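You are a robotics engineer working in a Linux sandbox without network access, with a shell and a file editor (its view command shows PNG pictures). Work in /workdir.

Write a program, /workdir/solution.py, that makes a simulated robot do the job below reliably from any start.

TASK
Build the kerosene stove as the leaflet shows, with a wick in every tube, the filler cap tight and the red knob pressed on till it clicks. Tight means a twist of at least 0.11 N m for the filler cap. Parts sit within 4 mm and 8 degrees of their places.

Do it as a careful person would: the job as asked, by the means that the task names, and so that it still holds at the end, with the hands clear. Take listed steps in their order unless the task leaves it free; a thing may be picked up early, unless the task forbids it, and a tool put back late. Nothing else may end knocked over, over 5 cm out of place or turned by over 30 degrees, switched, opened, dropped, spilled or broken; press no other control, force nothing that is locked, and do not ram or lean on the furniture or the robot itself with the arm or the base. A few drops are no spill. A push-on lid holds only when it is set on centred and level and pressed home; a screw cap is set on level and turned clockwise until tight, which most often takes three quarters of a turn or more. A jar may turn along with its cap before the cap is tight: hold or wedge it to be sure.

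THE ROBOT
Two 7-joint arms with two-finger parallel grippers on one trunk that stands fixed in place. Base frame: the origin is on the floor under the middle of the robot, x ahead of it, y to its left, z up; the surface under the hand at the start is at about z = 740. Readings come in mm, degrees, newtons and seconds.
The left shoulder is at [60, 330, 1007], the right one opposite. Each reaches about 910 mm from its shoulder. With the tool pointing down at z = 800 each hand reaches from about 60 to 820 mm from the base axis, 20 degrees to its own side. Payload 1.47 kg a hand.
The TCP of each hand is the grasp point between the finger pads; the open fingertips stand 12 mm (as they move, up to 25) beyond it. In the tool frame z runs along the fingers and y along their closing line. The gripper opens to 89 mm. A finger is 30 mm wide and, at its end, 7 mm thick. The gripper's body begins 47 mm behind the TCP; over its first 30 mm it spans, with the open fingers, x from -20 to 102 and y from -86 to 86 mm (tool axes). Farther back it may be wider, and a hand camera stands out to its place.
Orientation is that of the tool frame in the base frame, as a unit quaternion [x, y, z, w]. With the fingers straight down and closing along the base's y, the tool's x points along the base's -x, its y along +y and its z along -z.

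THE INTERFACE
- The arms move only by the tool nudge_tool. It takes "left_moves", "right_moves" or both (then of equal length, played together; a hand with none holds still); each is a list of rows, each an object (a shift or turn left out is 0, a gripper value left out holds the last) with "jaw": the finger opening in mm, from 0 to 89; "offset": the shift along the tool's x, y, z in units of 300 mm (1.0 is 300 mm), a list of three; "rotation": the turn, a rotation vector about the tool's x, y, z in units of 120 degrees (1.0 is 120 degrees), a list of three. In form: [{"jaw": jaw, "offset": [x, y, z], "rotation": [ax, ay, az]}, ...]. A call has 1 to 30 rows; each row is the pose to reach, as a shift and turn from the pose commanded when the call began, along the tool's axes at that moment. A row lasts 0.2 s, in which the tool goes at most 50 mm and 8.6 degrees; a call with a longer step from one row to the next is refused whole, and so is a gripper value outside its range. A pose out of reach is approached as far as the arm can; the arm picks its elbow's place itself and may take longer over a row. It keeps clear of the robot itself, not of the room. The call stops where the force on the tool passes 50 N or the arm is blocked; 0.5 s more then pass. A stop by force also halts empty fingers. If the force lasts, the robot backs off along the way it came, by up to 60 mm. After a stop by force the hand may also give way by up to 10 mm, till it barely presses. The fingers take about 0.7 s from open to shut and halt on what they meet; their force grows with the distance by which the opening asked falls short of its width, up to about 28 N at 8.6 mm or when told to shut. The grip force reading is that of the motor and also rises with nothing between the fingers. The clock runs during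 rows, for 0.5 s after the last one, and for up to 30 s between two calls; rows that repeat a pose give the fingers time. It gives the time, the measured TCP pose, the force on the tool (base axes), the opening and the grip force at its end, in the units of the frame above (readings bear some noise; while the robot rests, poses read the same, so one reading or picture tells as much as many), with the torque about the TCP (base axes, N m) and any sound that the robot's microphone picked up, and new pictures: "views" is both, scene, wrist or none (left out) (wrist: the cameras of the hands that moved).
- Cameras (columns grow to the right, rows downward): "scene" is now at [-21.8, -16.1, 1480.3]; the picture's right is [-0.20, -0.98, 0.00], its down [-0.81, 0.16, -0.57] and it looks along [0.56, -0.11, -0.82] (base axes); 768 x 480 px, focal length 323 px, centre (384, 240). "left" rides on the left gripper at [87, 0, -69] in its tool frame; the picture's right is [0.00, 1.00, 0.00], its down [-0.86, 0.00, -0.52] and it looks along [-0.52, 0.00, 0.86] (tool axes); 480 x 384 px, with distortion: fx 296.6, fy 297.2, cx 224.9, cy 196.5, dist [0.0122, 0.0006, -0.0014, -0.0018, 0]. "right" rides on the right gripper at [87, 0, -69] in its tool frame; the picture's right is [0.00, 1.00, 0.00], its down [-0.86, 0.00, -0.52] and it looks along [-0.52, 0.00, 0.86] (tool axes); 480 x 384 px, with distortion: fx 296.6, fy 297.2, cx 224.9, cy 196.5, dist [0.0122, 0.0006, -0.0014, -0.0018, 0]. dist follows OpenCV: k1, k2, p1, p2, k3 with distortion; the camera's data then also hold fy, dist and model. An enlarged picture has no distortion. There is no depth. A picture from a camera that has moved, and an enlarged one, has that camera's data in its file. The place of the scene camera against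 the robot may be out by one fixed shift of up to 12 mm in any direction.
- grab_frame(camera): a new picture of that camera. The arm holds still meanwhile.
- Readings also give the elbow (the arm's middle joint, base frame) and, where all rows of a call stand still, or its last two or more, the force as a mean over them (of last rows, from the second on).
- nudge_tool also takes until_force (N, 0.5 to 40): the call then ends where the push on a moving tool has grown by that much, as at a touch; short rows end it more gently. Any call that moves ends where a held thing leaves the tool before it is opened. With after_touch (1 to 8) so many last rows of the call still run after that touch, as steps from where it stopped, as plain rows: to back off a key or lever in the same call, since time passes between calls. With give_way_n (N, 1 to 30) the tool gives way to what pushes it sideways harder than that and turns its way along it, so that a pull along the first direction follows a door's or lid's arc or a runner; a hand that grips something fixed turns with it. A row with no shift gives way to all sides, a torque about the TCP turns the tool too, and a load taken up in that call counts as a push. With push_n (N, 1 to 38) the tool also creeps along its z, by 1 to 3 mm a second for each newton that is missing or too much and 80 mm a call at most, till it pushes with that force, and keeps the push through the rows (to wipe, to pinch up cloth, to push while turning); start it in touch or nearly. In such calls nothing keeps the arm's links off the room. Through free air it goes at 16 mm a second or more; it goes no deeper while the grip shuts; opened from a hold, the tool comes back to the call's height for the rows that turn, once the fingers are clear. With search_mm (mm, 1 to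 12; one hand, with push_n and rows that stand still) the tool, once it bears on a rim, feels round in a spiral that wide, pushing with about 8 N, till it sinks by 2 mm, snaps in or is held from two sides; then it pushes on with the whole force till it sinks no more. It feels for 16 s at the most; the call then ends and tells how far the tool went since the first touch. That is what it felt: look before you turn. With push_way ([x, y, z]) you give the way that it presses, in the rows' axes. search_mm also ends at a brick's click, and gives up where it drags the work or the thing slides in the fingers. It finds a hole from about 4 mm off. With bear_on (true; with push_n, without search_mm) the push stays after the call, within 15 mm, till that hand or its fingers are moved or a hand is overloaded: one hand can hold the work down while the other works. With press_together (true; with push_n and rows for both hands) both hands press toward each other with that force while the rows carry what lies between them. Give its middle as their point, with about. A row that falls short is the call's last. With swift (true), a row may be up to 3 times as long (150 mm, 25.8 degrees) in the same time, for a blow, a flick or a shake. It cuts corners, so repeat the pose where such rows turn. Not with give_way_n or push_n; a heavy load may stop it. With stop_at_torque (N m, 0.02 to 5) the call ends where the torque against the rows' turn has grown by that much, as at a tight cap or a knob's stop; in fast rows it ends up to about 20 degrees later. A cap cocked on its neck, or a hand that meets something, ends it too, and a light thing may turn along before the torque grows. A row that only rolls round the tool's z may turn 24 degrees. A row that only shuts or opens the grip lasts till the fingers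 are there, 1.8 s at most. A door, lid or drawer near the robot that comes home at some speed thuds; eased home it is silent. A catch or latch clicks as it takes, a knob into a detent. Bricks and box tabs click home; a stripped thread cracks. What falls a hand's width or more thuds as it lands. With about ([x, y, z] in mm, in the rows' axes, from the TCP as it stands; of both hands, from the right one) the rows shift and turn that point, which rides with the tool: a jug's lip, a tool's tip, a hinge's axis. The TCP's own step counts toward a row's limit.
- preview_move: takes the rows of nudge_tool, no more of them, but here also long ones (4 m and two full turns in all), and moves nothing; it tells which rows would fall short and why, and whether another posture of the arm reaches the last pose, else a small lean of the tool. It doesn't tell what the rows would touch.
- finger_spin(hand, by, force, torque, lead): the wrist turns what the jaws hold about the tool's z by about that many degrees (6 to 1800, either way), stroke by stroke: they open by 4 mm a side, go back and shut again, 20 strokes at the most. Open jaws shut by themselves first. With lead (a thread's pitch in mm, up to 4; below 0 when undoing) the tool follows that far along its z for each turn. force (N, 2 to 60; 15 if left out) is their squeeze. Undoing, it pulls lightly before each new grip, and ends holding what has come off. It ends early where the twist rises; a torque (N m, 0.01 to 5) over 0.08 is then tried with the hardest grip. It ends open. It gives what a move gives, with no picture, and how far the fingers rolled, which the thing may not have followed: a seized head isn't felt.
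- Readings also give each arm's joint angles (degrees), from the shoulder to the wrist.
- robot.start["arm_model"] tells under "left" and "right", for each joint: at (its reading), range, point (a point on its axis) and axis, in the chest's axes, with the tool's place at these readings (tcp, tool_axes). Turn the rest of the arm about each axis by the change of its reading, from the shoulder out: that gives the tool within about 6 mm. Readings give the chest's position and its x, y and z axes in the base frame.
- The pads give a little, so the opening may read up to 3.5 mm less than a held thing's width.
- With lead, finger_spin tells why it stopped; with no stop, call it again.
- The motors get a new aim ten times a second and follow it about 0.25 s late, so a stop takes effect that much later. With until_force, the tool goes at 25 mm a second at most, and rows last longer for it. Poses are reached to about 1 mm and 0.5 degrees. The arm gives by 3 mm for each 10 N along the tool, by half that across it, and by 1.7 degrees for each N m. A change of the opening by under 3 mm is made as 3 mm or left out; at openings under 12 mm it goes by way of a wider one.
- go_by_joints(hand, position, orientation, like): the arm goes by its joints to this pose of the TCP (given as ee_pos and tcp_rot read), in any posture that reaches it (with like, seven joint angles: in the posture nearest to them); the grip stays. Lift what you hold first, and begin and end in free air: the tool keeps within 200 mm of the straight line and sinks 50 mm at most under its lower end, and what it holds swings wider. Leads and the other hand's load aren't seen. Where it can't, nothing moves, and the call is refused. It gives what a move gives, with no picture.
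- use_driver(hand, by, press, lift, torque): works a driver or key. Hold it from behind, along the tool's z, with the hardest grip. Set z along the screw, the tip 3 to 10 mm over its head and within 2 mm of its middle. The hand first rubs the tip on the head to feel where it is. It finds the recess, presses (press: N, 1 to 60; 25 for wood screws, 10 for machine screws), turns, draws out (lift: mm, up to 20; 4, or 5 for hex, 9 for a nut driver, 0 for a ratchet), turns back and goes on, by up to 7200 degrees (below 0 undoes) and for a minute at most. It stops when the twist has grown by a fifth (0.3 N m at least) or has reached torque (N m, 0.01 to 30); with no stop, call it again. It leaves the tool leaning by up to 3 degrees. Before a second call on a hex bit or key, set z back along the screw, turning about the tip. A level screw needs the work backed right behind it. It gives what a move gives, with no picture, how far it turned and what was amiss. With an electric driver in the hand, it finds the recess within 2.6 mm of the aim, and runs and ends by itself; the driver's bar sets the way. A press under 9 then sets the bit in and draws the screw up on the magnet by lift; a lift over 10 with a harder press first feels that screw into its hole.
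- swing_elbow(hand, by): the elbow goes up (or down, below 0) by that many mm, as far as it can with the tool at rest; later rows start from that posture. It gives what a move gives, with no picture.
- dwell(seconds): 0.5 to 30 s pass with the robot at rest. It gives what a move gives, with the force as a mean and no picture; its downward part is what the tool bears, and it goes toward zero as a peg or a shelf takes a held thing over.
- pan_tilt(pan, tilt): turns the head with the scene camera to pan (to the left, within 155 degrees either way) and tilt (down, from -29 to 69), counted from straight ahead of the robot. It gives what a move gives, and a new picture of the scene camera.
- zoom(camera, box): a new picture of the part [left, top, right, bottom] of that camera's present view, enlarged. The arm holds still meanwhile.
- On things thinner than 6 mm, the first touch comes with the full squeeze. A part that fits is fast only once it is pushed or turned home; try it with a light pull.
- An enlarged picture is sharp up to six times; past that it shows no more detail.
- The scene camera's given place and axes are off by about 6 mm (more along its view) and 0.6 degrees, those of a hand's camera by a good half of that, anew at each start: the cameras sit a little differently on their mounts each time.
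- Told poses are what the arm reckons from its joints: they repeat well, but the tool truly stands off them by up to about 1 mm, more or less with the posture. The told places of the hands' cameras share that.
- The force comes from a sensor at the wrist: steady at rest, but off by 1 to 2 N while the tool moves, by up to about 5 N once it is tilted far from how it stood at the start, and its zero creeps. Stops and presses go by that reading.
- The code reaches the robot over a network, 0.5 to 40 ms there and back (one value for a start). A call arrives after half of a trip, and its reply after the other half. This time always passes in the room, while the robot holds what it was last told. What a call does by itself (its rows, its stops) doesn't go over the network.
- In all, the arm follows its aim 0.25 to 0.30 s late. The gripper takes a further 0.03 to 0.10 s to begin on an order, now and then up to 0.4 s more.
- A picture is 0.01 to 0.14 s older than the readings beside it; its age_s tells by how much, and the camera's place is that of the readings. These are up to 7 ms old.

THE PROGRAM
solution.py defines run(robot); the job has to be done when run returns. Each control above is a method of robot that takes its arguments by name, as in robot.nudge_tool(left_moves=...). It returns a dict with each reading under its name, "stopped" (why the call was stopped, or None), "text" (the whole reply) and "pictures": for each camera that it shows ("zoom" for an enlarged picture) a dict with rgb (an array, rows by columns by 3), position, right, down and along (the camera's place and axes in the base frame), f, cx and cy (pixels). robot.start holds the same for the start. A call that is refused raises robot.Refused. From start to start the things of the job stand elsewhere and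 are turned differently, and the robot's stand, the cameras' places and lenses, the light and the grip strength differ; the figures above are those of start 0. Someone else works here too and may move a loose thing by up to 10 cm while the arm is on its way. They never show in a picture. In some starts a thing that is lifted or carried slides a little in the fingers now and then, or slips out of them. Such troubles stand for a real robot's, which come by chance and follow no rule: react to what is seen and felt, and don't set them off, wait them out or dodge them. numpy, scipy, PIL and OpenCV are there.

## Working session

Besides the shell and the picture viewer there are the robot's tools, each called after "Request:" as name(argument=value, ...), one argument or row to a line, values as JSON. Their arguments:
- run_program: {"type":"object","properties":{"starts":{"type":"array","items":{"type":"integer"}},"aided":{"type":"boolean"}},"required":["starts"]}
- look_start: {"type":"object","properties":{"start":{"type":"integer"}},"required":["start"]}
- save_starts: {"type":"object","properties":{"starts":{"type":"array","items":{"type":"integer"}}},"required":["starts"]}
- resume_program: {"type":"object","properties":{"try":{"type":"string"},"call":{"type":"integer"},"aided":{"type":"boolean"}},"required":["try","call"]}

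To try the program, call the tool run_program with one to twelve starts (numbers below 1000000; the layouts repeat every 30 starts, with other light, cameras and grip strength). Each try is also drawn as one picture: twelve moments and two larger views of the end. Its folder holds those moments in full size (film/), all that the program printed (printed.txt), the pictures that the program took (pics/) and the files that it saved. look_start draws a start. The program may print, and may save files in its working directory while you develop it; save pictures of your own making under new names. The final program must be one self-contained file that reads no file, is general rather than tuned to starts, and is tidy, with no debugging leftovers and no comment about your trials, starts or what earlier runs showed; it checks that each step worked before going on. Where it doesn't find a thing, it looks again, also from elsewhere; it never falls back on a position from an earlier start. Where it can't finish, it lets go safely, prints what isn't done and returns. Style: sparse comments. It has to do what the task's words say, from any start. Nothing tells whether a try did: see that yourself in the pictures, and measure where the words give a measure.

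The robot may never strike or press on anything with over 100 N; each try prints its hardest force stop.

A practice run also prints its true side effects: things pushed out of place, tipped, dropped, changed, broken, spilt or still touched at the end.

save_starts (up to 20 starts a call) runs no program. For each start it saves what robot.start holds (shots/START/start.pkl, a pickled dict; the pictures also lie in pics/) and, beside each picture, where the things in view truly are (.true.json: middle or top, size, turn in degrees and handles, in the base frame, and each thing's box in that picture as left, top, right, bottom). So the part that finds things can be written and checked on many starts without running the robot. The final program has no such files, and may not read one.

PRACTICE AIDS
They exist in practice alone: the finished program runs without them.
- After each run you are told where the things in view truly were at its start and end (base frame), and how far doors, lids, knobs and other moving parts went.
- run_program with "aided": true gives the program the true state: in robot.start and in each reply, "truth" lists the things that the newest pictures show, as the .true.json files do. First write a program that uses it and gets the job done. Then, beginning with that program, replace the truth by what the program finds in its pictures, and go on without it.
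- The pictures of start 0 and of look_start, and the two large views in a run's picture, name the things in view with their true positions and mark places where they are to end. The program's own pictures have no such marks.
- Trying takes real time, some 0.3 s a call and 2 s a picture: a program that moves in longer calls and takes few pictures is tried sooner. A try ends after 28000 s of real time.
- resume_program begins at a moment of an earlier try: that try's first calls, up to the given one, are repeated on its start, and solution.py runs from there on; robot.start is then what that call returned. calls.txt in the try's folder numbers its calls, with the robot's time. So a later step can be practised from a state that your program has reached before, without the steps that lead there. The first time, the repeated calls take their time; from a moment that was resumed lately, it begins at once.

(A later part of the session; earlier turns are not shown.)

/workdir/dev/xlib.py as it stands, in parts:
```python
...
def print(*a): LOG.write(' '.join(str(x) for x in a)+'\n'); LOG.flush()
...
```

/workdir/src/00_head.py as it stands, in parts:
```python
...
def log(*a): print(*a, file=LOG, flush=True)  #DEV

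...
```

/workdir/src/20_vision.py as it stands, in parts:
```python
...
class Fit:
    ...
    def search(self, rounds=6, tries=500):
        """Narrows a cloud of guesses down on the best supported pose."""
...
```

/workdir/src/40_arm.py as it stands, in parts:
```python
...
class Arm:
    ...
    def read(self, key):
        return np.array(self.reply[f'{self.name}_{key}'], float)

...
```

Request:
run_program(
  starts=[190,191,192,193,194,195,196,197,198,199],
)

```text
start 190: the program ran to its end; ended at 993 s after 634 calls; force stops 0; side effects: none; picture: runs/037_start190/film.png
truly, at the start (base frame, mm): stove tank middle [436.0, -30.0, 790.0], turned -5.0 degrees; wick middle [312.0, 347.0, 776.0], turned -86.0 degrees; wick middle [315.0, 307.0, 776.0], turned -86.0 degrees; wick middle [318.0, 267.0, 776.0], turned -86.0 degrees; wick middle [321.0, 227.0, 776.0], turned -86.0 degrees; wick middle [323.0, 187.0, 776.0], turned -86.0 degrees; wick middle [354.0, 350.0, 776.0], turned -86.0 degrees; wick middle [357.0, 310.0, 776.0], turned -86.0 degrees; wick middle [360.0, 270.0, 776.0], turned -86.0 degrees; wick middle [362.0, 230.0, 776.0], turned -86.0 degrees; wick middle [365.0, 190.0, 776.0], turned -86.0 degrees; inner sleeve middle [690.0, -131.0, 782.0], turned 10.0 degrees; outer sleeve middle [308.0, -347.0, 799.0], turned -54.0 degrees; heat shield middle [532.0, -486.0, 805.0], turned -61.0 degrees; flame spreader middle [463.0, -240.0, 762.0], turned -90.0 degrees; stove leg middle [300.0, -230.0, 818.0], turned -90.0 degrees
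truly, at the end (base frame, mm): stove tank middle [436.0, -30.0, 790.0], turned -4.0 degrees; wick middle [393.0, -41.0, 838.0], turned -158.0 degrees; wick middle [407.0, -64.0, 838.0], turned -131.0 degrees; wick middle [432.0, -75.0, 838.0], turned -120.0 degrees; wick middle [459.0, -68.0, 838.0], turned -111.0 degrees; wick middle [476.0, -47.0, 838.0], turned -101.0 degrees; wick middle [395.0, -14.0, 838.0], turned -135.0 degrees; wick middle [412.0, 7.0, 838.0], turned -126.0 degrees; wick middle [439.0, 13.0, 838.0], turned -116.0 degrees; wick middle [464.0, 3.0, 838.0], turned -101.0 degrees; wick middle [479.0, -20.0, 838.0], turned -103.0 degrees; inner sleeve middle [436.0, -30.0, 853.0], turned 30.0 degrees; outer sleeve middle [436.0, -30.0, 853.0], turned 64.0 degrees; heat shield middle [435.0, -31.0, 852.0], turned -5.0 degrees; flame spreader middle [437.0, -30.0, 901.0], turned -65.0 degrees; stove leg middle [350.0, -71.0, 864.0], turned -54.0 degrees
The stove is built.

start 191: the program ran to its end; ended at 1164 s after 723 calls; force stops 0; side effects: none; picture: runs/037_start191/film.png
truly, at the start (base frame, mm): stove tank middle [618.0, 128.0, 790.0], turned 0.0 degrees; wick middle [445.0, 505.0, 776.0], turned -90.0 degrees; wick middle [445.0, 465.0, 776.0], turned -90.0 degrees; wick middle [445.0, 425.0, 776.0], turned -90.0 degrees; wick middle [445.0, 385.0, 776.0], turned -90.0 degrees; wick middle [445.0, 345.0, 776.0], turned -90.0 degrees; wick middle [487.0, 505.0, 776.0], turned -90.0 degrees; wick middle [487.0, 465.0, 776.0], turned -90.0 degrees; wick middle [487.0, 425.0, 776.0], turned -90.0 degrees; wick middle [487.0, 385.0, 776.0], turned -90.0 degrees; wick middle [487.0, 345.0, 776.0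], turned -90.0 degrees; inner sleeve middle [875.0, 23.0, 782.0], turned 146.0 degrees; outer sleeve middle [463.0, -182.0, 799.0], turned 75.0 degrees; heat shield middle [726.0, -309.0, 804.0], turned 162.0 degrees; flame spreader middle [612.0, -134.0, 762.0], turned -73.0 degrees; stove leg middle [450.0, -80.0, 818.0], turned -90.0 degrees
truly, at the end (base frame, mm): stove tank middle [618.0, 128.0, 790.0], turned 0.0 degrees; wick middle [576.0, 142.0, 838.0], turned -143.0 degrees; wick middle [592.0, 164.0, 838.0], turned -125.0 degrees; wick middle [618.0, 172.0, 838.0], turned -119.0 degrees; wick middle [644.0, 164.0, 838.0], turned -115.0 degrees; wick middle [660.0, 115.0, 838.0], turned -110.0 degrees; wick middle [577.0, 114.0, 838.0], turned -135.0 degrees; wick middle [593.0, 93.0, 838.0], turned -130.0 degrees; wick middle [618.0, 84.0, 838.0], turned -125.0 degrees; wick middle [644.0, 93.0, 838.0], turned -120.0 degrees; wick middle [660.0, 142.0, 838.0], turned -110.0 degrees; inner sleeve middle [619.0, 128.0, 853.0], turned -157.0 degrees; outer sleeve middle [618.0, 129.0, 853.0], turned 106.0 degrees; heat shield middle [617.0, 129.0, 852.0], turned -158.0 degrees; flame spreader middle [619.0, 128.0, 901.0], turned -58.0 degrees; stove leg middle [536.0, 80.0, 864.0], turned -70.0 degrees
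Trying again: the red knob is not where it was.
The stove is built.

start 192: the program ran to its end; ended at 1021 s after 635 calls; force stops 0; side effects: none; picture: runs/037_start192/film.png
truly, at the start (base frame, mm): stove tank middle [615.0, 10.0, 790.0], turned -90.0 degrees; wick middle [463.0, 399.0, 776.0], turned -87.0 degrees; wick middle [465.0, 359.0, 776.0], turned -87.0 degrees; wick middle [466.0, 319.0, 776.0], turned -87.0 degrees; wick middle [468.0, 279.0, 776.0], turned -87.0 degrees; wick middle [470.0, 239.0, 776.0], turned -87.0 degrees; wick middle [505.0, 401.0, 776.0], turned -87.0 degrees; wick middle [507.0, 361.0, 776.0], turned -87.0 degrees; wick middle [508.0, 321.0, 776.0], turned -87.0 degrees; wick middle [510.0, 281.0, 776.0], turned -87.0 degrees; wick middle [512.0, 241.0, 776.0], turned -87.0 degrees; inner sleeve middle [739.0, -183.0, 791.0], turned -17.0 degrees; outer sleeve middle [428.0, -278.0, 799.0], turned 105.0 degrees; heat shield middle [767.0, -341.0, 804.0], turned 61.0 degrees; flame spreader middle [604.0, -193.0, 762.0], turned -89.0 degrees; stove leg middle [441.0, -186.0, 818.0], turned -89.0 degrees
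truly, at the end (base frame, mm): stove tank middle [615.0, 10.0, 790.0], turned -90.0 degrees; wick middle [571.0, 11.0, 838.0], turned -128.0 degrees; wick middle [579.0, 36.0, 838.0], turned -123.0 degrees; wick middle [602.0, 52.0, 838.0], turned -113.0 degrees; wick middle [629.0, 52.0, 838.0], turned -107.0 degrees; wick middle [650.0, 35.0, 838.0], turned -98.0 degrees; wick middle [580.0, -16.0, 838.0], turned -128.0 degrees; wick middle [601.0, -32.0, 838.0], turned -123.0 degrees; wick middle [629.0, -32.0, 838.0], turned -118.0 degrees; wick middle [650.0, -17.0, 838.0], turned -113.0 degrees; wick middle [659.0, 10.0, 838.0], turned -103.0 degrees; inner sleeve middle [615.0, 10.0, 853.0], turned 3.0 degrees; outer sleeve middle [615.0, 10.0, 853.0], turned 123.0 degrees; heat shield middle [615.0, 9.0, 852.0], turned 109.0 degrees; flame spreader middle [616.0, 10.0, 901.0], turned -69.0 degrees; stove leg middle [567.0, -72.0, 864.0], turned -85.0 degrees
The stove is built.

start 193: the program ran to its end; ended at 980 s after 626 calls; force stops 0; side effects: none; picture: runs/037_start193/film.png
truly, at the start (base frame, mm): stove tank middle [520.0, 13.0, 790.0], turned -82.0 degrees; wick middle [345.0, 405.0, 776.0], turned -90.0 degrees; wick middle [345.0, 365.0, 776.0], turned -90.0 degrees; wick middle [345.0, 325.0, 776.0], turned -90.0 degrees; wick middle [345.0, 285.0, 776.0], turned -90.0 degrees; wick middle [345.0, 245.0, 776.0], turned -90.0 degrees; wick middle [387.0, 405.0, 776.0], turned -90.0 degrees; wick middle [387.0, 365.0, 776.0], turned -90.0 degrees; wick middle [387.0, 325.0, 776.0], turned -90.0 degrees; wick middle [387.0, 285.0, 776.0], turned -90.0 degrees; wick middle [387.0, 245.0, 776.0], turned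 -90.0 degrees; inner sleeve middle [371.0, -415.0, 791.0], turned 61.0 degrees; outer sleeve middle [349.0, -277.0, 799.0], turned 159.0 degrees; heat shield middle [616.0, -411.0, 804.0], turned 45.0 degrees; flame spreader middle [513.0, -190.0, 762.0], turned -90.0 degrees; stove leg middle [350.0, -180.0, 818.0], turned -90.0 degrees
truly, at the end (base frame, mm): stove tank middle [521.0, 12.0, 790.0], turned -82.0 degrees; wick middle [478.0, 5.0, 838.0], turned -142.0 degrees; wick middle [490.0, -19.0, 838.0], turned -142.0 degrees; wick middle [514.0, -32.0, 838.0], turned -122.0 degrees; wick middle [541.0, -28.0, 838.0], turned -117.0 degrees; wick middle [560.0, -9.0, 838.0], turned -134.0 degrees; wick middle [483.0, 32.0, 838.0], turned -137.0 degrees; wick middle [502.0, 51.0, 838.0], turned -127.0 degrees; wick middle [529.0, 55.0, 838.0], turned -122.0 degrees; wick middle [553.0, 42.0, 838.0], turned -111.0 degrees; wick middle [565.0, 18.0, 838.0], turned -107.0 degrees; inner sleeve middle [522.0, 12.0, 853.0], turned 114.0 degrees; outer sleeve middle [521.0, 12.0, 853.0], turned -170.0 degrees; heat shield middle [521.0, 12.0, 852.0], turned 87.0 degrees; flame spreader middle [523.0, 12.0, 901.0], turned -72.0 degrees; stove leg middle [462.0, 87.0, 864.0], turned -72.0 degrees
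The stove is built.

start 194: the program ran to its end; ended at 1027 s after 630 calls; force stops 0; side effects: none; picture: runs/037_start194/film.png
truly, at the start (base frame, mm): stove tank middle [419.0, 50.0, 790.0], turned -94.0 degrees; wick middle [231.0, 436.0, 776.0], turned -87.0 degrees; wick middle [234.0, 396.0, 776.0], turned -87.0 degrees; wick middle [236.0, 356.0, 776.0], turned -87.0 degrees; wick middle [238.0, 317.0, 776.0], turned -87.0 degrees; wick middle [240.0, 277.0, 776.0], turned -87.0 degrees; wick middle [273.0, 439.0, 776.0], turned -87.0 degrees; wick middle [275.0, 399.0, 776.0], turned -87.0 degrees; wick middle [278.0, 359.0, 776.0], turned -87.0 degrees; wick middle [280.0, 319.0, 776.0], turned -87.0 degrees; wick middle [282.0, 279.0, 776.0], turned -87.0 degrees; inner sleeve middle [636.0, -127.0, 782.0], turned -42.0 degrees; outer sleeve middle [251.0, -318.0, 799.0], turned 163.0 degrees; heat shield middle [523.0, -287.0, 806.0], turned 177.0 degrees; flame spreader middle [413.0, -140.0, 762.0], turned -90.0 degrees; stove leg middle [250.0, -130.0, 818.0], turned -90.0 degrees
truly, at the end (base frame, mm): stove tank middle [419.0, 50.0, 790.0], turned -94.0 degrees; wick middle [435.0, 91.0, 838.0], turned -115.0 degrees; wick middle [382.0, 27.0, 838.0], turned -31.0 degrees; wick middle [404.0, 9.0, 838.0], turned -150.0 degrees; wick middle [430.0, 8.0, 838.0], turned 155.0 degrees; wick middle [453.0, 23.0, 838.0], turned -155.0 degrees; wick middle [463.0, 47.0, 838.0], turned -110.0 degrees; inner sleeve middle [419.0, 50.0, 853.0], turned -16.0 degrees; outer sleeve middle [420.0, 50.0, 853.0], turned 150.0 degrees; heat shield middle [419.0, 51.0, 852.0], turned -136.0 degrees; flame spreader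 middle [419.0, 51.0, 901.0], turned -73.0 degrees; stove leg middle [366.0, -29.0, 864.0], turned -73.0 degrees; stove leg middle [377.0, 136.0, 864.0], turned -74.0 degrees; stove leg middle [514.0, 44.0, 864.0], turned -84.0 degrees; pot ring middle [420.0, 50.0, 933.0], turned -94.0 degrees; filler cap middle [461.0, -34.0, 810.0], turned 18.0 degrees
The stove is built.

start 195: the program ran to its end; ended at 1036 s after 634 calls; force stops 0; side effects: none; picture: runs/037_start195/film.png
truly, at the start (base frame, mm): stove tank middle [402.0, 70.0, 790.0], turned -87.0 degrees; wick middle [245.0, 455.0, 776.0], turned -90.0 degrees; wick middle [245.0, 415.0, 776.0], turned -90.0 degrees; wick middle [245.0, 375.0, 776.0], turned -90.0 degrees; wick middle [245.0, 335.0, 776.0], turned -90.0 degrees; wick middle [245.0, 295.0, 776.0], turned -90.0 degrees; wick middle [287.0, 455.0, 776.0], turned -90.0 degrees; wick middle [287.0, 415.0, 776.0], turned -90.0 degrees; wick middle [287.0, 375.0, 776.0], turned -90.0 degrees; wick middle [287.0, 335.0, 776.0], turned -90.0 degrees; wick middle [287.0, 295.0, 776.0], turned -90.0 degrees; inner sleeve middle [562.0, -150.0, 790.0], turned 148.0 degrees; outer sleeve middle [308.0, -277.0, 799.0], turned 162.0 degrees; heat shield middle [506.0, -365.0, 804.0], turned -173.0 degrees; flame spreader middle [413.0, -140.0, 762.0], turned -90.0 degrees; stove leg middle [250.0, -130.0, 818.0], turned -90.0 degrees
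truly, at the end (base frame, mm): stove tank middle [402.0, 69.0, 790.0], turned -87.0 degrees; wick middle [357.0, 67.0, 838.0], turned -177.0 degrees; wick middle [367.0, 41.0, 838.0], turned -158.0 degrees; wick middle [391.0, 27.0, 838.0], turned -137.0 degrees; wick middle [417.0, 28.0, 838.0], turned 178.0 degrees; wick middle [364.0, 93.0, 838.0], turned -157.0 degrees; wick middle [386.0, 110.0, 838.0], turned -147.0 degrees; wick middle [413.0, 111.0, 838.0], turned -132.0 degrees; inner sleeve middle [401.0, 69.0, 853.0], turned -178.0 degrees; outer sleeve middle [401.0, 69.0, 853.0], turned -155.0 degrees; heat shield middle [402.0, 69.0, 852.0], turned -124.0 degrees; flame spreader middle [400.0, 69.0, 901.0], turned -67.0 degrees; stove leg middle [350.0, 149.0, 864.0], turned -78.0 degrees; stove leg middle [358.0, -16.0, 864.0], turned -77.0 degrees; stove leg middle [496.0, 74.0, 864.0], turned -77.0 degrees; pot ring middle [402.0, 68.0, 933.0], turned 33.0 degrees
The stove is built.

start 196: the program ran to its end; ended at 1105 s after 678 calls; force stops 0; side effects: none; picture: runs/037_start196/film.png
truly, at the start (base frame, mm): stove tank middle [615.0, -90.0, 790.0], turned -90.0 degrees; wick middle [428.0, 283.0, 776.0], turned -84.0 degrees; wick middle [432.0, 243.0, 776.0], turned -84.0 degrees; wick middle [436.0, 203.0, 776.0], turned -84.0 degrees; wick middle [440.0, 163.0, 776.0], turned -84.0 degrees; wick middle [443.0, 124.0, 776.0], turned -84.0 degrees; wick middle [470.0, 287.0, 776.0], turned -84.0 degrees; wick middle [473.0, 247.0, 776.0], turned -84.0 degrees; wick middle [477.0, 207.0, 776.0], turned -84.0 degrees; wick middle [481.0, 168.0, 776.0], turned -84.0 degrees; wick middle [485.0, 128.0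, 776.0], turned -84.0 degrees; inner sleeve middle [710.0, -290.0, 791.0], turned -90.0 degrees; outer sleeve middle [458.0, -449.0, 799.0], turned 57.0 degrees; heat shield middle [715.0, -474.0, 806.0], turned -145.0 degrees; flame spreader middle [613.0, -290.0, 762.0], turned -90.0 degrees; stove leg middle [450.0, -280.0, 818.0], turned -90.0 degrees
truly, at the end (base frame, mm): stove tank middle [615.0, -90.0, 790.0], turned -90.0 degrees; wick middle [571.0, -90.0, 838.0], turned -115.0 degrees; wick middle [579.0, -64.0, 838.0], turned -110.0 degrees; wick middle [602.0, -48.0, 838.0], turned -99.0 degrees; wick middle [629.0, -48.0, 838.0], turned -94.0 degrees; wick middle [651.0, -64.0, 838.0], turned -104.0 degrees; wick middle [580.0, -115.0, 838.0], turned -125.0 degrees; wick middle [601.0, -132.0, 838.0], turned -113.0 degrees; wick middle [629.0, -132.0, 838.0], turned -114.0 degrees; wick middle [651.0, -116.0, 838.0], turned -115.0 degrees; wick middle [659.0, -90.0, 838.0], turned -109.0 degrees; inner sleeve middle [615.0, -90.0, 853.0], turned -70.0 degrees; outer sleeve middle [615.0, -91.0, 853.0], turned 96.0 degrees; heat shield middle [614.0, -90.0, 852.0], turned -104.0 degrees; flame spreader middle [615.0, -90.0, 901.0], turned -70.0 degrees; stove leg middle [568.0, -8.0, 864.0], turned -60.0 degrees
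Trying again: the red knob is not where it was.
The stove is built.

start 197: the program ran to its end; ended at 976 s after 607 calls; force stops 0; side effects: none; picture: runs/037_start197/film.png
truly, at the start (base frame, mm): stove tank middle [570.0, 58.0, 790.0], turned -180.0 degrees; wick middle [378.0, 430.0, 776.0], turned -87.0 degrees; wick middle [380.0, 391.0, 776.0], turned -87.0 degrees; wick middle [382.0, 351.0, 776.0], turned -87.0 degrees; wick middle [385.0, 311.0, 776.0], turned -87.0 degrees; wick middle [387.0, 271.0, 776.0], turned -87.0 degrees; wick middle [419.0, 433.0, 776.0], turned -87.0 degrees; wick middle [422.0, 393.0, 776.0], turned -87.0 degrees; wick middle [424.0, 353.0, 776.0], turned -87.0 degrees; wick middle [427.0, 313.0, 776.0], turned -87.0 degrees; wick middle [429.0, 273.0, 776.0], turned -87.0 degrees; inner sleeve middle [739.0, -132.0, 788.0], turned 126.0 degrees; outer sleeve middle [420.0, -301.0, 799.0], turned 41.0 degrees; heat shield middle [688.0, -297.0, 806.0], turned -82.0 degrees; flame spreader middle [578.0, -142.0, 762.0], turned -84.0 degrees; stove leg middle [415.0, -149.0, 818.0], turned -84.0 degrees
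truly, at the end (base frame, mm): stove tank middle [570.0, 58.0, 790.0], turned -180.0 degrees; wick middle [528.0, 43.0, 838.0], turned -141.0 degrees; wick middle [545.0, 22.0, 838.0], turned -131.0 degrees; wick middle [570.0, 14.0, 838.0], turned -117.0 degrees; wick middle [596.0, 22.0, 838.0], turned -117.0 degrees; wick middle [612.0, 44.0, 838.0], turned -107.0 degrees; wick middle [528.0, 71.0, 838.0], turned -131.0 degrees; wick middle [544.0, 92.0, 838.0], turned -122.0 degrees; wick middle [569.0, 101.0, 838.0], turned -111.0 degrees; wick middle [595.0, 93.0, 838.0], turned -107.0 degrees; wick middle [611.0, 71.0, 838.0], turned -102.0 degrees; inner sleeve middle [570.0, 58.0, 853.0], turned 146.0 degrees; outer sleeve middle [570.0, 58.0, 853.0], turned 70.0 degrees; heat shield middle [570.0, 58.0, 852.0], turned -68.0 degrees; flame spreader middle [571.0, 58.0, 901.0], turned -69.0 degrees; stove leg middle [488.0, 105.0, 864.0], turned -64.0 degrees
The stove is built.

start 198: the program ran to its end; ended at 1052 s after 641 calls; force stops 0; side effects: none; picture: runs/037_start198/film.png
truly, at the start (base frame, mm): stove tank middle [458.0, 74.0, 790.0], turned -92.0 degrees; wick middle [242.0, 461.0, 776.0], turned -92.0 degrees; wick middle [241.0, 421.0, 776.0], turned -92.0 degrees; wick middle [240.0, 381.0, 776.0], turned -92.0 degrees; wick middle [239.0, 341.0, 776.0], turned -92.0 degrees; wick middle [238.0, 302.0, 776.0], turned -92.0 degrees; wick middle [284.0, 460.0, 776.0], turned -92.0 degrees; wick middle [283.0, 420.0, 776.0], turned -92.0 degrees; wick middle [282.0, 380.0, 776.0], turned -92.0 degrees; wick middle [281.0, 340.0, 776.0], turned -92.0 degrees; wick middle [280.0, 300.0, 776.0], turned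 -92.0 degrees; inner sleeve middle [512.0, -109.0, 791.0], turned 22.0 degrees; outer sleeve middle [241.0, -241.0, 799.0], turned 5.0 degrees; heat shield middle [429.0, -344.0, 806.0], turned 131.0 degrees; flame spreader middle [416.0, -180.0, 762.0], turned 14.0 degrees; stove leg middle [250.0, -130.0, 818.0], turned -90.0 degrees
truly, at the end (base frame, mm): stove tank middle [458.0, 75.0, 790.0], turned -92.0 degrees; wick middle [472.0, 117.0, 838.0], turned -118.0 degrees; wick middle [493.0, 48.0, 838.0], turned -53.0 degrees; wick middle [471.0, 33.0, 838.0], turned -113.0 degrees; inner sleeve middle [458.0, 75.0, 853.0], turned 40.0 degrees; outer sleeve middle [459.0, 74.0, 853.0], turned 154.0 degrees; heat shield middle [458.0, 75.0, 852.0], turned 175.0 degrees; flame spreader middle [459.0, 75.0, 901.0], turned 38.0 degrees; stove leg middle [408.0, -6.0, 864.0], turned -96.0 degrees; stove leg middle [412.0, 158.0, 864.0], turned -72.0 degrees; stove leg middle [553.0, 72.0, 864.0], turned -91.0 degrees; pot ring middle [458.0, 74.0, 933.0], turned 148.0 degrees; filler cap middle [503.0, -8.0, 810.0], turned -34.0 degrees; wick knob middle [364.0, 77.0, 817.0], turned -98.0 degrees; wick board middle [379.0, 357.0, 753.0], turned -92.0 degrees; burner board middle [385.0, -235.0, 759.0], turned -90.0 degrees
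The stove is built.

start 199: the program ran to its end; ended at 1043 s after 670 calls; force stops 0; side effects: none; picture: runs/037_start199/film.png
truly, at the start (base frame, mm): stove tank middle [531.0, 7.0, 790.0], turned 15.0 degrees; wick middle [395.0, 405.0, 776.0], turned -90.0 degrees; wick middle [395.0, 365.0, 776.0], turned -90.0 degrees; wick middle [395.0, 325.0, 776.0], turned -90.0 degrees; wick middle [395.0, 285.0, 776.0], turned -90.0 degrees; wick middle [395.0, 245.0, 776.0], turned -90.0 degrees; wick middle [437.0, 405.0, 776.0], turned -90.0 degrees; wick middle [437.0, 365.0, 776.0], turned -90.0 degrees; wick middle [437.0, 325.0, 776.0], turned -90.0 degrees; wick middle [437.0, 285.0, 776.0], turned -90.0 degrees; wick middle [437.0, 245.0, 776.0], turned -90.0 degrees; inner sleeve middle [772.0, -154.0, 782.0], turned 60.0 degrees; outer sleeve middle [441.0, -447.0, 797.0], turned -64.0 degrees; heat shield middle [637.0, -358.0, 806.0], turned 16.0 degrees; flame spreader middle [563.0, -190.0, 762.0], turned -90.0 degrees; stove leg middle [400.0, -180.0, 818.0], turned -90.0 degrees
truly, at the end (base frame, mm): stove tank middle [531.0, 8.0, 790.0], turned 15.0 degrees; wick middle [488.0, 10.0, 838.0], turned -145.0 degrees; wick middle [497.0, 35.0, 838.0], turned -123.0 degrees; wick middle [520.0, 50.0, 838.0], turned -125.0 degrees; wick middle [548.0, 49.0, 838.0], turned -110.0 degrees; wick middle [568.0, 32.0, 838.0], turned -106.0 degrees; wick middle [495.0, -16.0, 838.0], turned -145.0 degrees; wick middle [516.0, -33.0, 838.0], turned -123.0 degrees; wick middle [543.0, -35.0, 838.0], turned -125.0 degrees; wick middle [566.0, -20.0, 838.0], turned -120.0 degrees; wick middle [576.0, 6.0, 838.0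], turned -111.0 degrees; inner sleeve middle [532.0, 9.0, 853.0], turned 79.0 degrees; outer sleeve middle [531.0, 9.0, 853.0], turned -8.0 degrees; heat shield middle [531.0, 7.0, 852.0], turned 51.0 degrees; flame spreader middle [532.0, 9.0, 901.0], turned -70.0 degrees; stove leg middle [464.0, -59.0, 864.0], turned -71.0 degrees
Trying again: the pot ring is not where it was.
The stove is built.
```

```bash
cd /workdir; ls runs/037_start190 | grep -v "^fit" ; cat dev/st.py; python3 dev/st.py 037 2>&1 | cut -c1-260
```

```text
calls.txt
dump.pkl
film
film.png
log.txt
pics
printed.txt
solution.py
import sys,re,glob,numpy as np,collections
np.set_printoptions(precision=2,suppress=True,linewidth=200)
rows=collections.defaultdict(list); low=collections.defaultdict(list); seat=collections.defaultdict(list)
vec=lambda s:np.array(s.replace(',',' ').split(),float)
for d in sorted(sum((glob.glob(f'/workdir/runs/{p}*') for p in sys.argv[1:]),[])):
    kind=None
    for l in open(d+'/log.txt'):
        m=re.match(r'==== (.*) go (\d)',l)
        if m: kind=m[1]; first=m[2]=='0'; firstlow=first; continue
        m=re.search(r'play\d+ t \S+ [lr] \[(.*?)\] y(\S+) l',l)
        if m: yaw=np.radians(float(m[2]))
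        m=re.search(r'held q (\S+) .* d \[(.*?)\] rot \[(.*?)\]',l)
        if m and first:
            R=np.array([[np.cos(yaw),np.sin(yaw),0],[-np.sin(yaw),np.cos(yaw),0],[0,0,1]])
            rows[kind].append(np.r_[float(m[1]),R@vec(m[2]),R@vec(m[3])]); first=False
        m=re.match(r'lowered to (\S+)',l)
        if m and firstlow: low[kind].append(float(m[1])); firstlow=False
        m=re.search(r'seated q (\S+) .* d \[(.*?)\] rot \[(.*?)\] lean (\S+)',l)
        if m: seat[kind].append(np.r_[float(m[1]),np.hypot(*vec(m[2])[:2]),vec(m[2])[2],float(m[4])])
for k in rows:
    a=np.array(rows[k]); s=np.array(seat[k])
    print(k,len(a),'\n  held med',np.median(a,0),'mad',1.5*np.median(abs(a-np.median(a,0)),0),'minq',a[:,0].min())
    print('  low',np.round(sorted(low[k])[:2],1),np.round(sorted(low[k])[-7:],1))
    if len(s): print('  seated min',s.min(0),'max',s.max(0))
red knob 8 
  held med [ 0.61 -0.13 -0.28  0.09 -0.04 -0.48  0.  ] mad [0.02 0.29 0.52 0.49 0.07 0.21 0.  ] minq 0.45
  low [-0.1  1.1] [ 1.1  1.3  1.4  2.   8.8  9.3 11.3]
  seated min [ 0.63  0.18 -0.86  0.1 ] max [0.75 0.78 0.32 0.4 ]
filler cap 10 
  held med [ 0.67  0.63 -0.05  0.07  0.   -0.36  0.  ] mad [0.04 0.66 0.57 0.65 0.13 0.17 0.  ] minq 0.58
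  low [-0.5 -0.3] [0.1 0.1 0.2 0.2 0.3 0.4 4.5]
  seated min [ 0.67  0.16 -0.49  0.1 ] max [0.83 0.91 0.56 0.8 ]
wick 100 
  held med [ 0.63 -0.18  0.13  0.03 -0.05  0.42  0.  ] mad [0.06 0.81 0.73 0.58 0.57 0.41 0.  ] minq 0.4
  low [-1.1 -0.7] [ 2.5  4.7  4.8  8.  14.5 18.7 18.7]
  seated min [ 0.44  0.05 -0.9   0.  ] max [0.74 1.36 2.18 1.5 ]
inner sleeve 10 
  held med [ 0.55  0.16  0.03 -0.66 -0.07  0.01  0.  ] mad [0.04 0.34 0.75 1.   0.23 0.59 0.  ] minq 0.5
  low [-1.  -0.2] [0.1 0.1 0.3 0.3 0.3 0.5 1.3]
  seated min [  0.46   0.25 -11.67   0.1 ] max [0.63 1.14 0.73 0.7 ]
flame spreader 10 
  held med [ 0.62  0.17  0.33 -0.72 -0.12 -0.29  0.  ] mad [0.05 0.67 0.69 0.26 0.28 0.42 0.  ] minq 0.57
  low [-0.8 -0.7] [-0.5 -0.3 -0.3 -0.2 -0.2  0.2  0.2]
  seated min [ 0.58  0.21 -0.6   0.1 ] max [0.71 1.47 0.08 0.8 ]
outer sleeve 10 
  held med [ 0.74 -0.24 -0.11 -0.7   0.04 -0.19  0.  ] mad [0.03 0.85 1.49 1.09 0.16 0.2  0.  ] minq 0.69
  low [-0.7 -0.5] [-0.4  0.2  0.3  0.7  0.8  4.8  5.6]
  seated min [ 0.58  0.05 -0.58  0.  ] max [0.68 0.59 0.65 0.3 ]
heat shield 10 
  held med [ 0.81 -1.02 -0.47  0.45 -0.68  0.22  0.  ] mad [0.04 0.83 1.28 0.97 0.79 0.26 0.  ] minq 0.72
  low [-1.5 -1.1] [-0.9 -0.8 -0.7 -0.6 -0.4 -0.3 -0.1]
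  seated min [ 0.76  0.36 -0.77  0.  ] max [0.86 1.02 0.31 0.2 ]
leg 30 
  held med [ 0.76 -0.08  0.09 -0.3  -0.14 -0.13  0.  ] mad [0.07 0.9  0.27 0.53 0.25 0.35 0.  ] minq 0.63
  low [-0.8 -0.6] [ 0.8  0.9  1.   1.4 14.3 14.3 14.3]
  seated min [ 0.51  0.04 -0.82  0.  ] max [0.87 2.08 2.07 0.5 ]
pot ring 9 
  held med [ 0.72 -0.21  1.02 -2.11  1.51 -0.07 -0.4 ] mad [0.03 1.58 1.29 0.43 0.74 0.48 0.15] minq 0.66
  low [-0.9 -0.8] [-0.6 -0.5 -0.4 -0.3 -0.1 -0.   0.1]
  seated min [ 0.6   0.26 -1.39  0.2 ] max [0.72 3.23 0.19 0.7 ]
```

View /workdir/runs/037_start195/film.png

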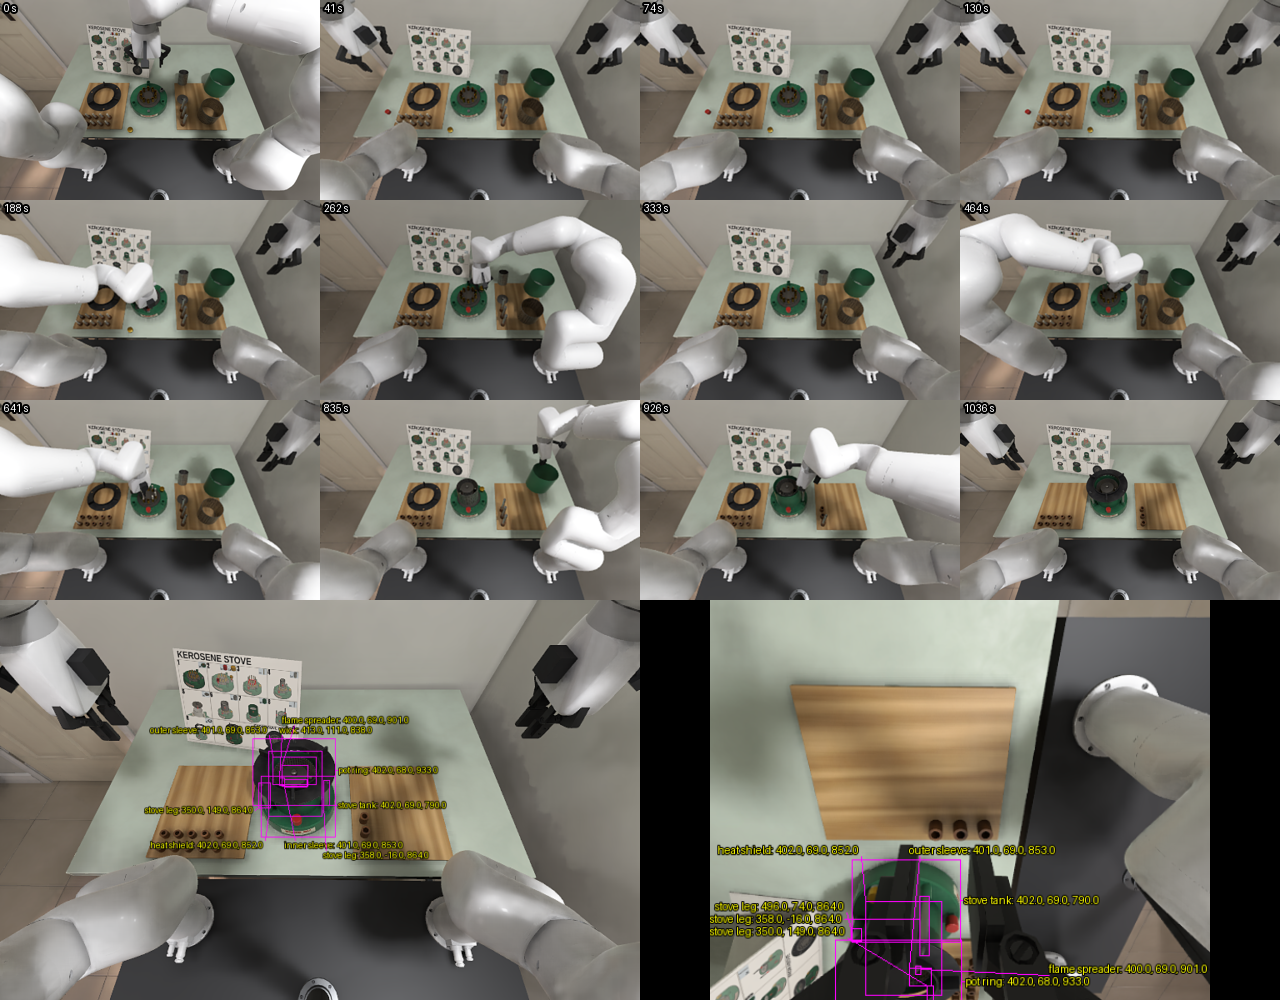

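```bash
cd /workdir && cat > dev/chk.py <<'E'
import sys,re,glob,numpy as np
for d in sorted(glob.glob(f'/workdir/runs/{sys.argv[1]}_*')):
    try: L=open(d+'/log.txt').read().split('\n')
    except FileNotFoundError: continue
    tw=[l.split()[-1] for l in L if 'twist 0' in l or 'twist -' in l]
    snap=[re.search(r'F \[(.*?)\]',l)[1].split(',')[-1] for l in L if 'snap' in l]
    wide=sum('160.36' in l and 'way' in l for l in L); kind=None; odd=[]
    for l in L:
        m=re.match(r'==== (.*) go (\d)',l)
        if m: kind=m[1]
        m=re.search(r'fit(\d+) seated q (\S+) .* d \[(.*?)\] rot \[(.*?)\] lean (\S+)',l)
        if m:
            v=np.array(m[3].split(),float)
            if np.hypot(*v[:2])>2 or abs(v[2])>2 or float(m[2])<0.4: odd.append((kind,m[1],m[2],v.round(1).tolist()))
    sounds=[re.findall(r"'([^']*(?:thud|crack|knock)[^']*)'",l) for l in L]; sounds=[s[0][:50] for s in sounds if s]
    pecks=sum(bool(re.match(r'lowered to \S+ peck [1-9]',l)) for l in L)
    print(d[-3:],'twist',tw[-1:],'snap',snap,'wide',wide,'pecks',pecks,odd,sounds,[l for l in L if 'VmHWM' in l][-1][-16:-6])
E
python3 dev/chk.py 037
```

```text
190 twist ['0.200'] snap [' 19.0'] wide 0 pecks 0 [('wick', '61', '0.62', [-0.0, -0.5, 2.2]), ('leg', '145', '0.81', [1.7, -1.2, 0.5])] [] t  281816 
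191 twist ['0.262'] snap [' 18.8'] wide 0 pecks 0 [('inner sleeve', '98', '0.46', [0.2, -0.1, -11.7])] [] t  338612 
192 twist ['0.273'] snap [' 16.3'] wide 0 pecks 1 [] [] t  281044 
193 twist ['0.246'] snap [' 21.4'] wide 0 pecks 0 [] [] t  274740 
194 twist ['0.185'] snap [' 17.5'] wide 2 pecks 1 [] [] t  287604 
195 twist ['0.204'] snap [' 19.4'] wide 2 pecks 0 [] [] t  291624 
196 twist ['0.222'] snap [' 20.4'] wide 2 pecks 0 [('leg', '132', '0.57', [2.1, -0.0, 2.0]), ('leg', '139', '0.81', [-0.0, 0.0, 2.1])] [] t  335536 
197 twist ['0.187'] snap [' 17.6'] wide 0 pecks 1 [] [] t  281184 
198 twist ['0.286'] snap [' 21.2'] wide 1 pecks 2 [('pot ring', '161', '0.64', [3.0, -1.2, 0.0])] [] t  276864 
199 twist ['0.258'] snap [' 19.6'] wide 0 pecks 0 [] [] t  341744 
```

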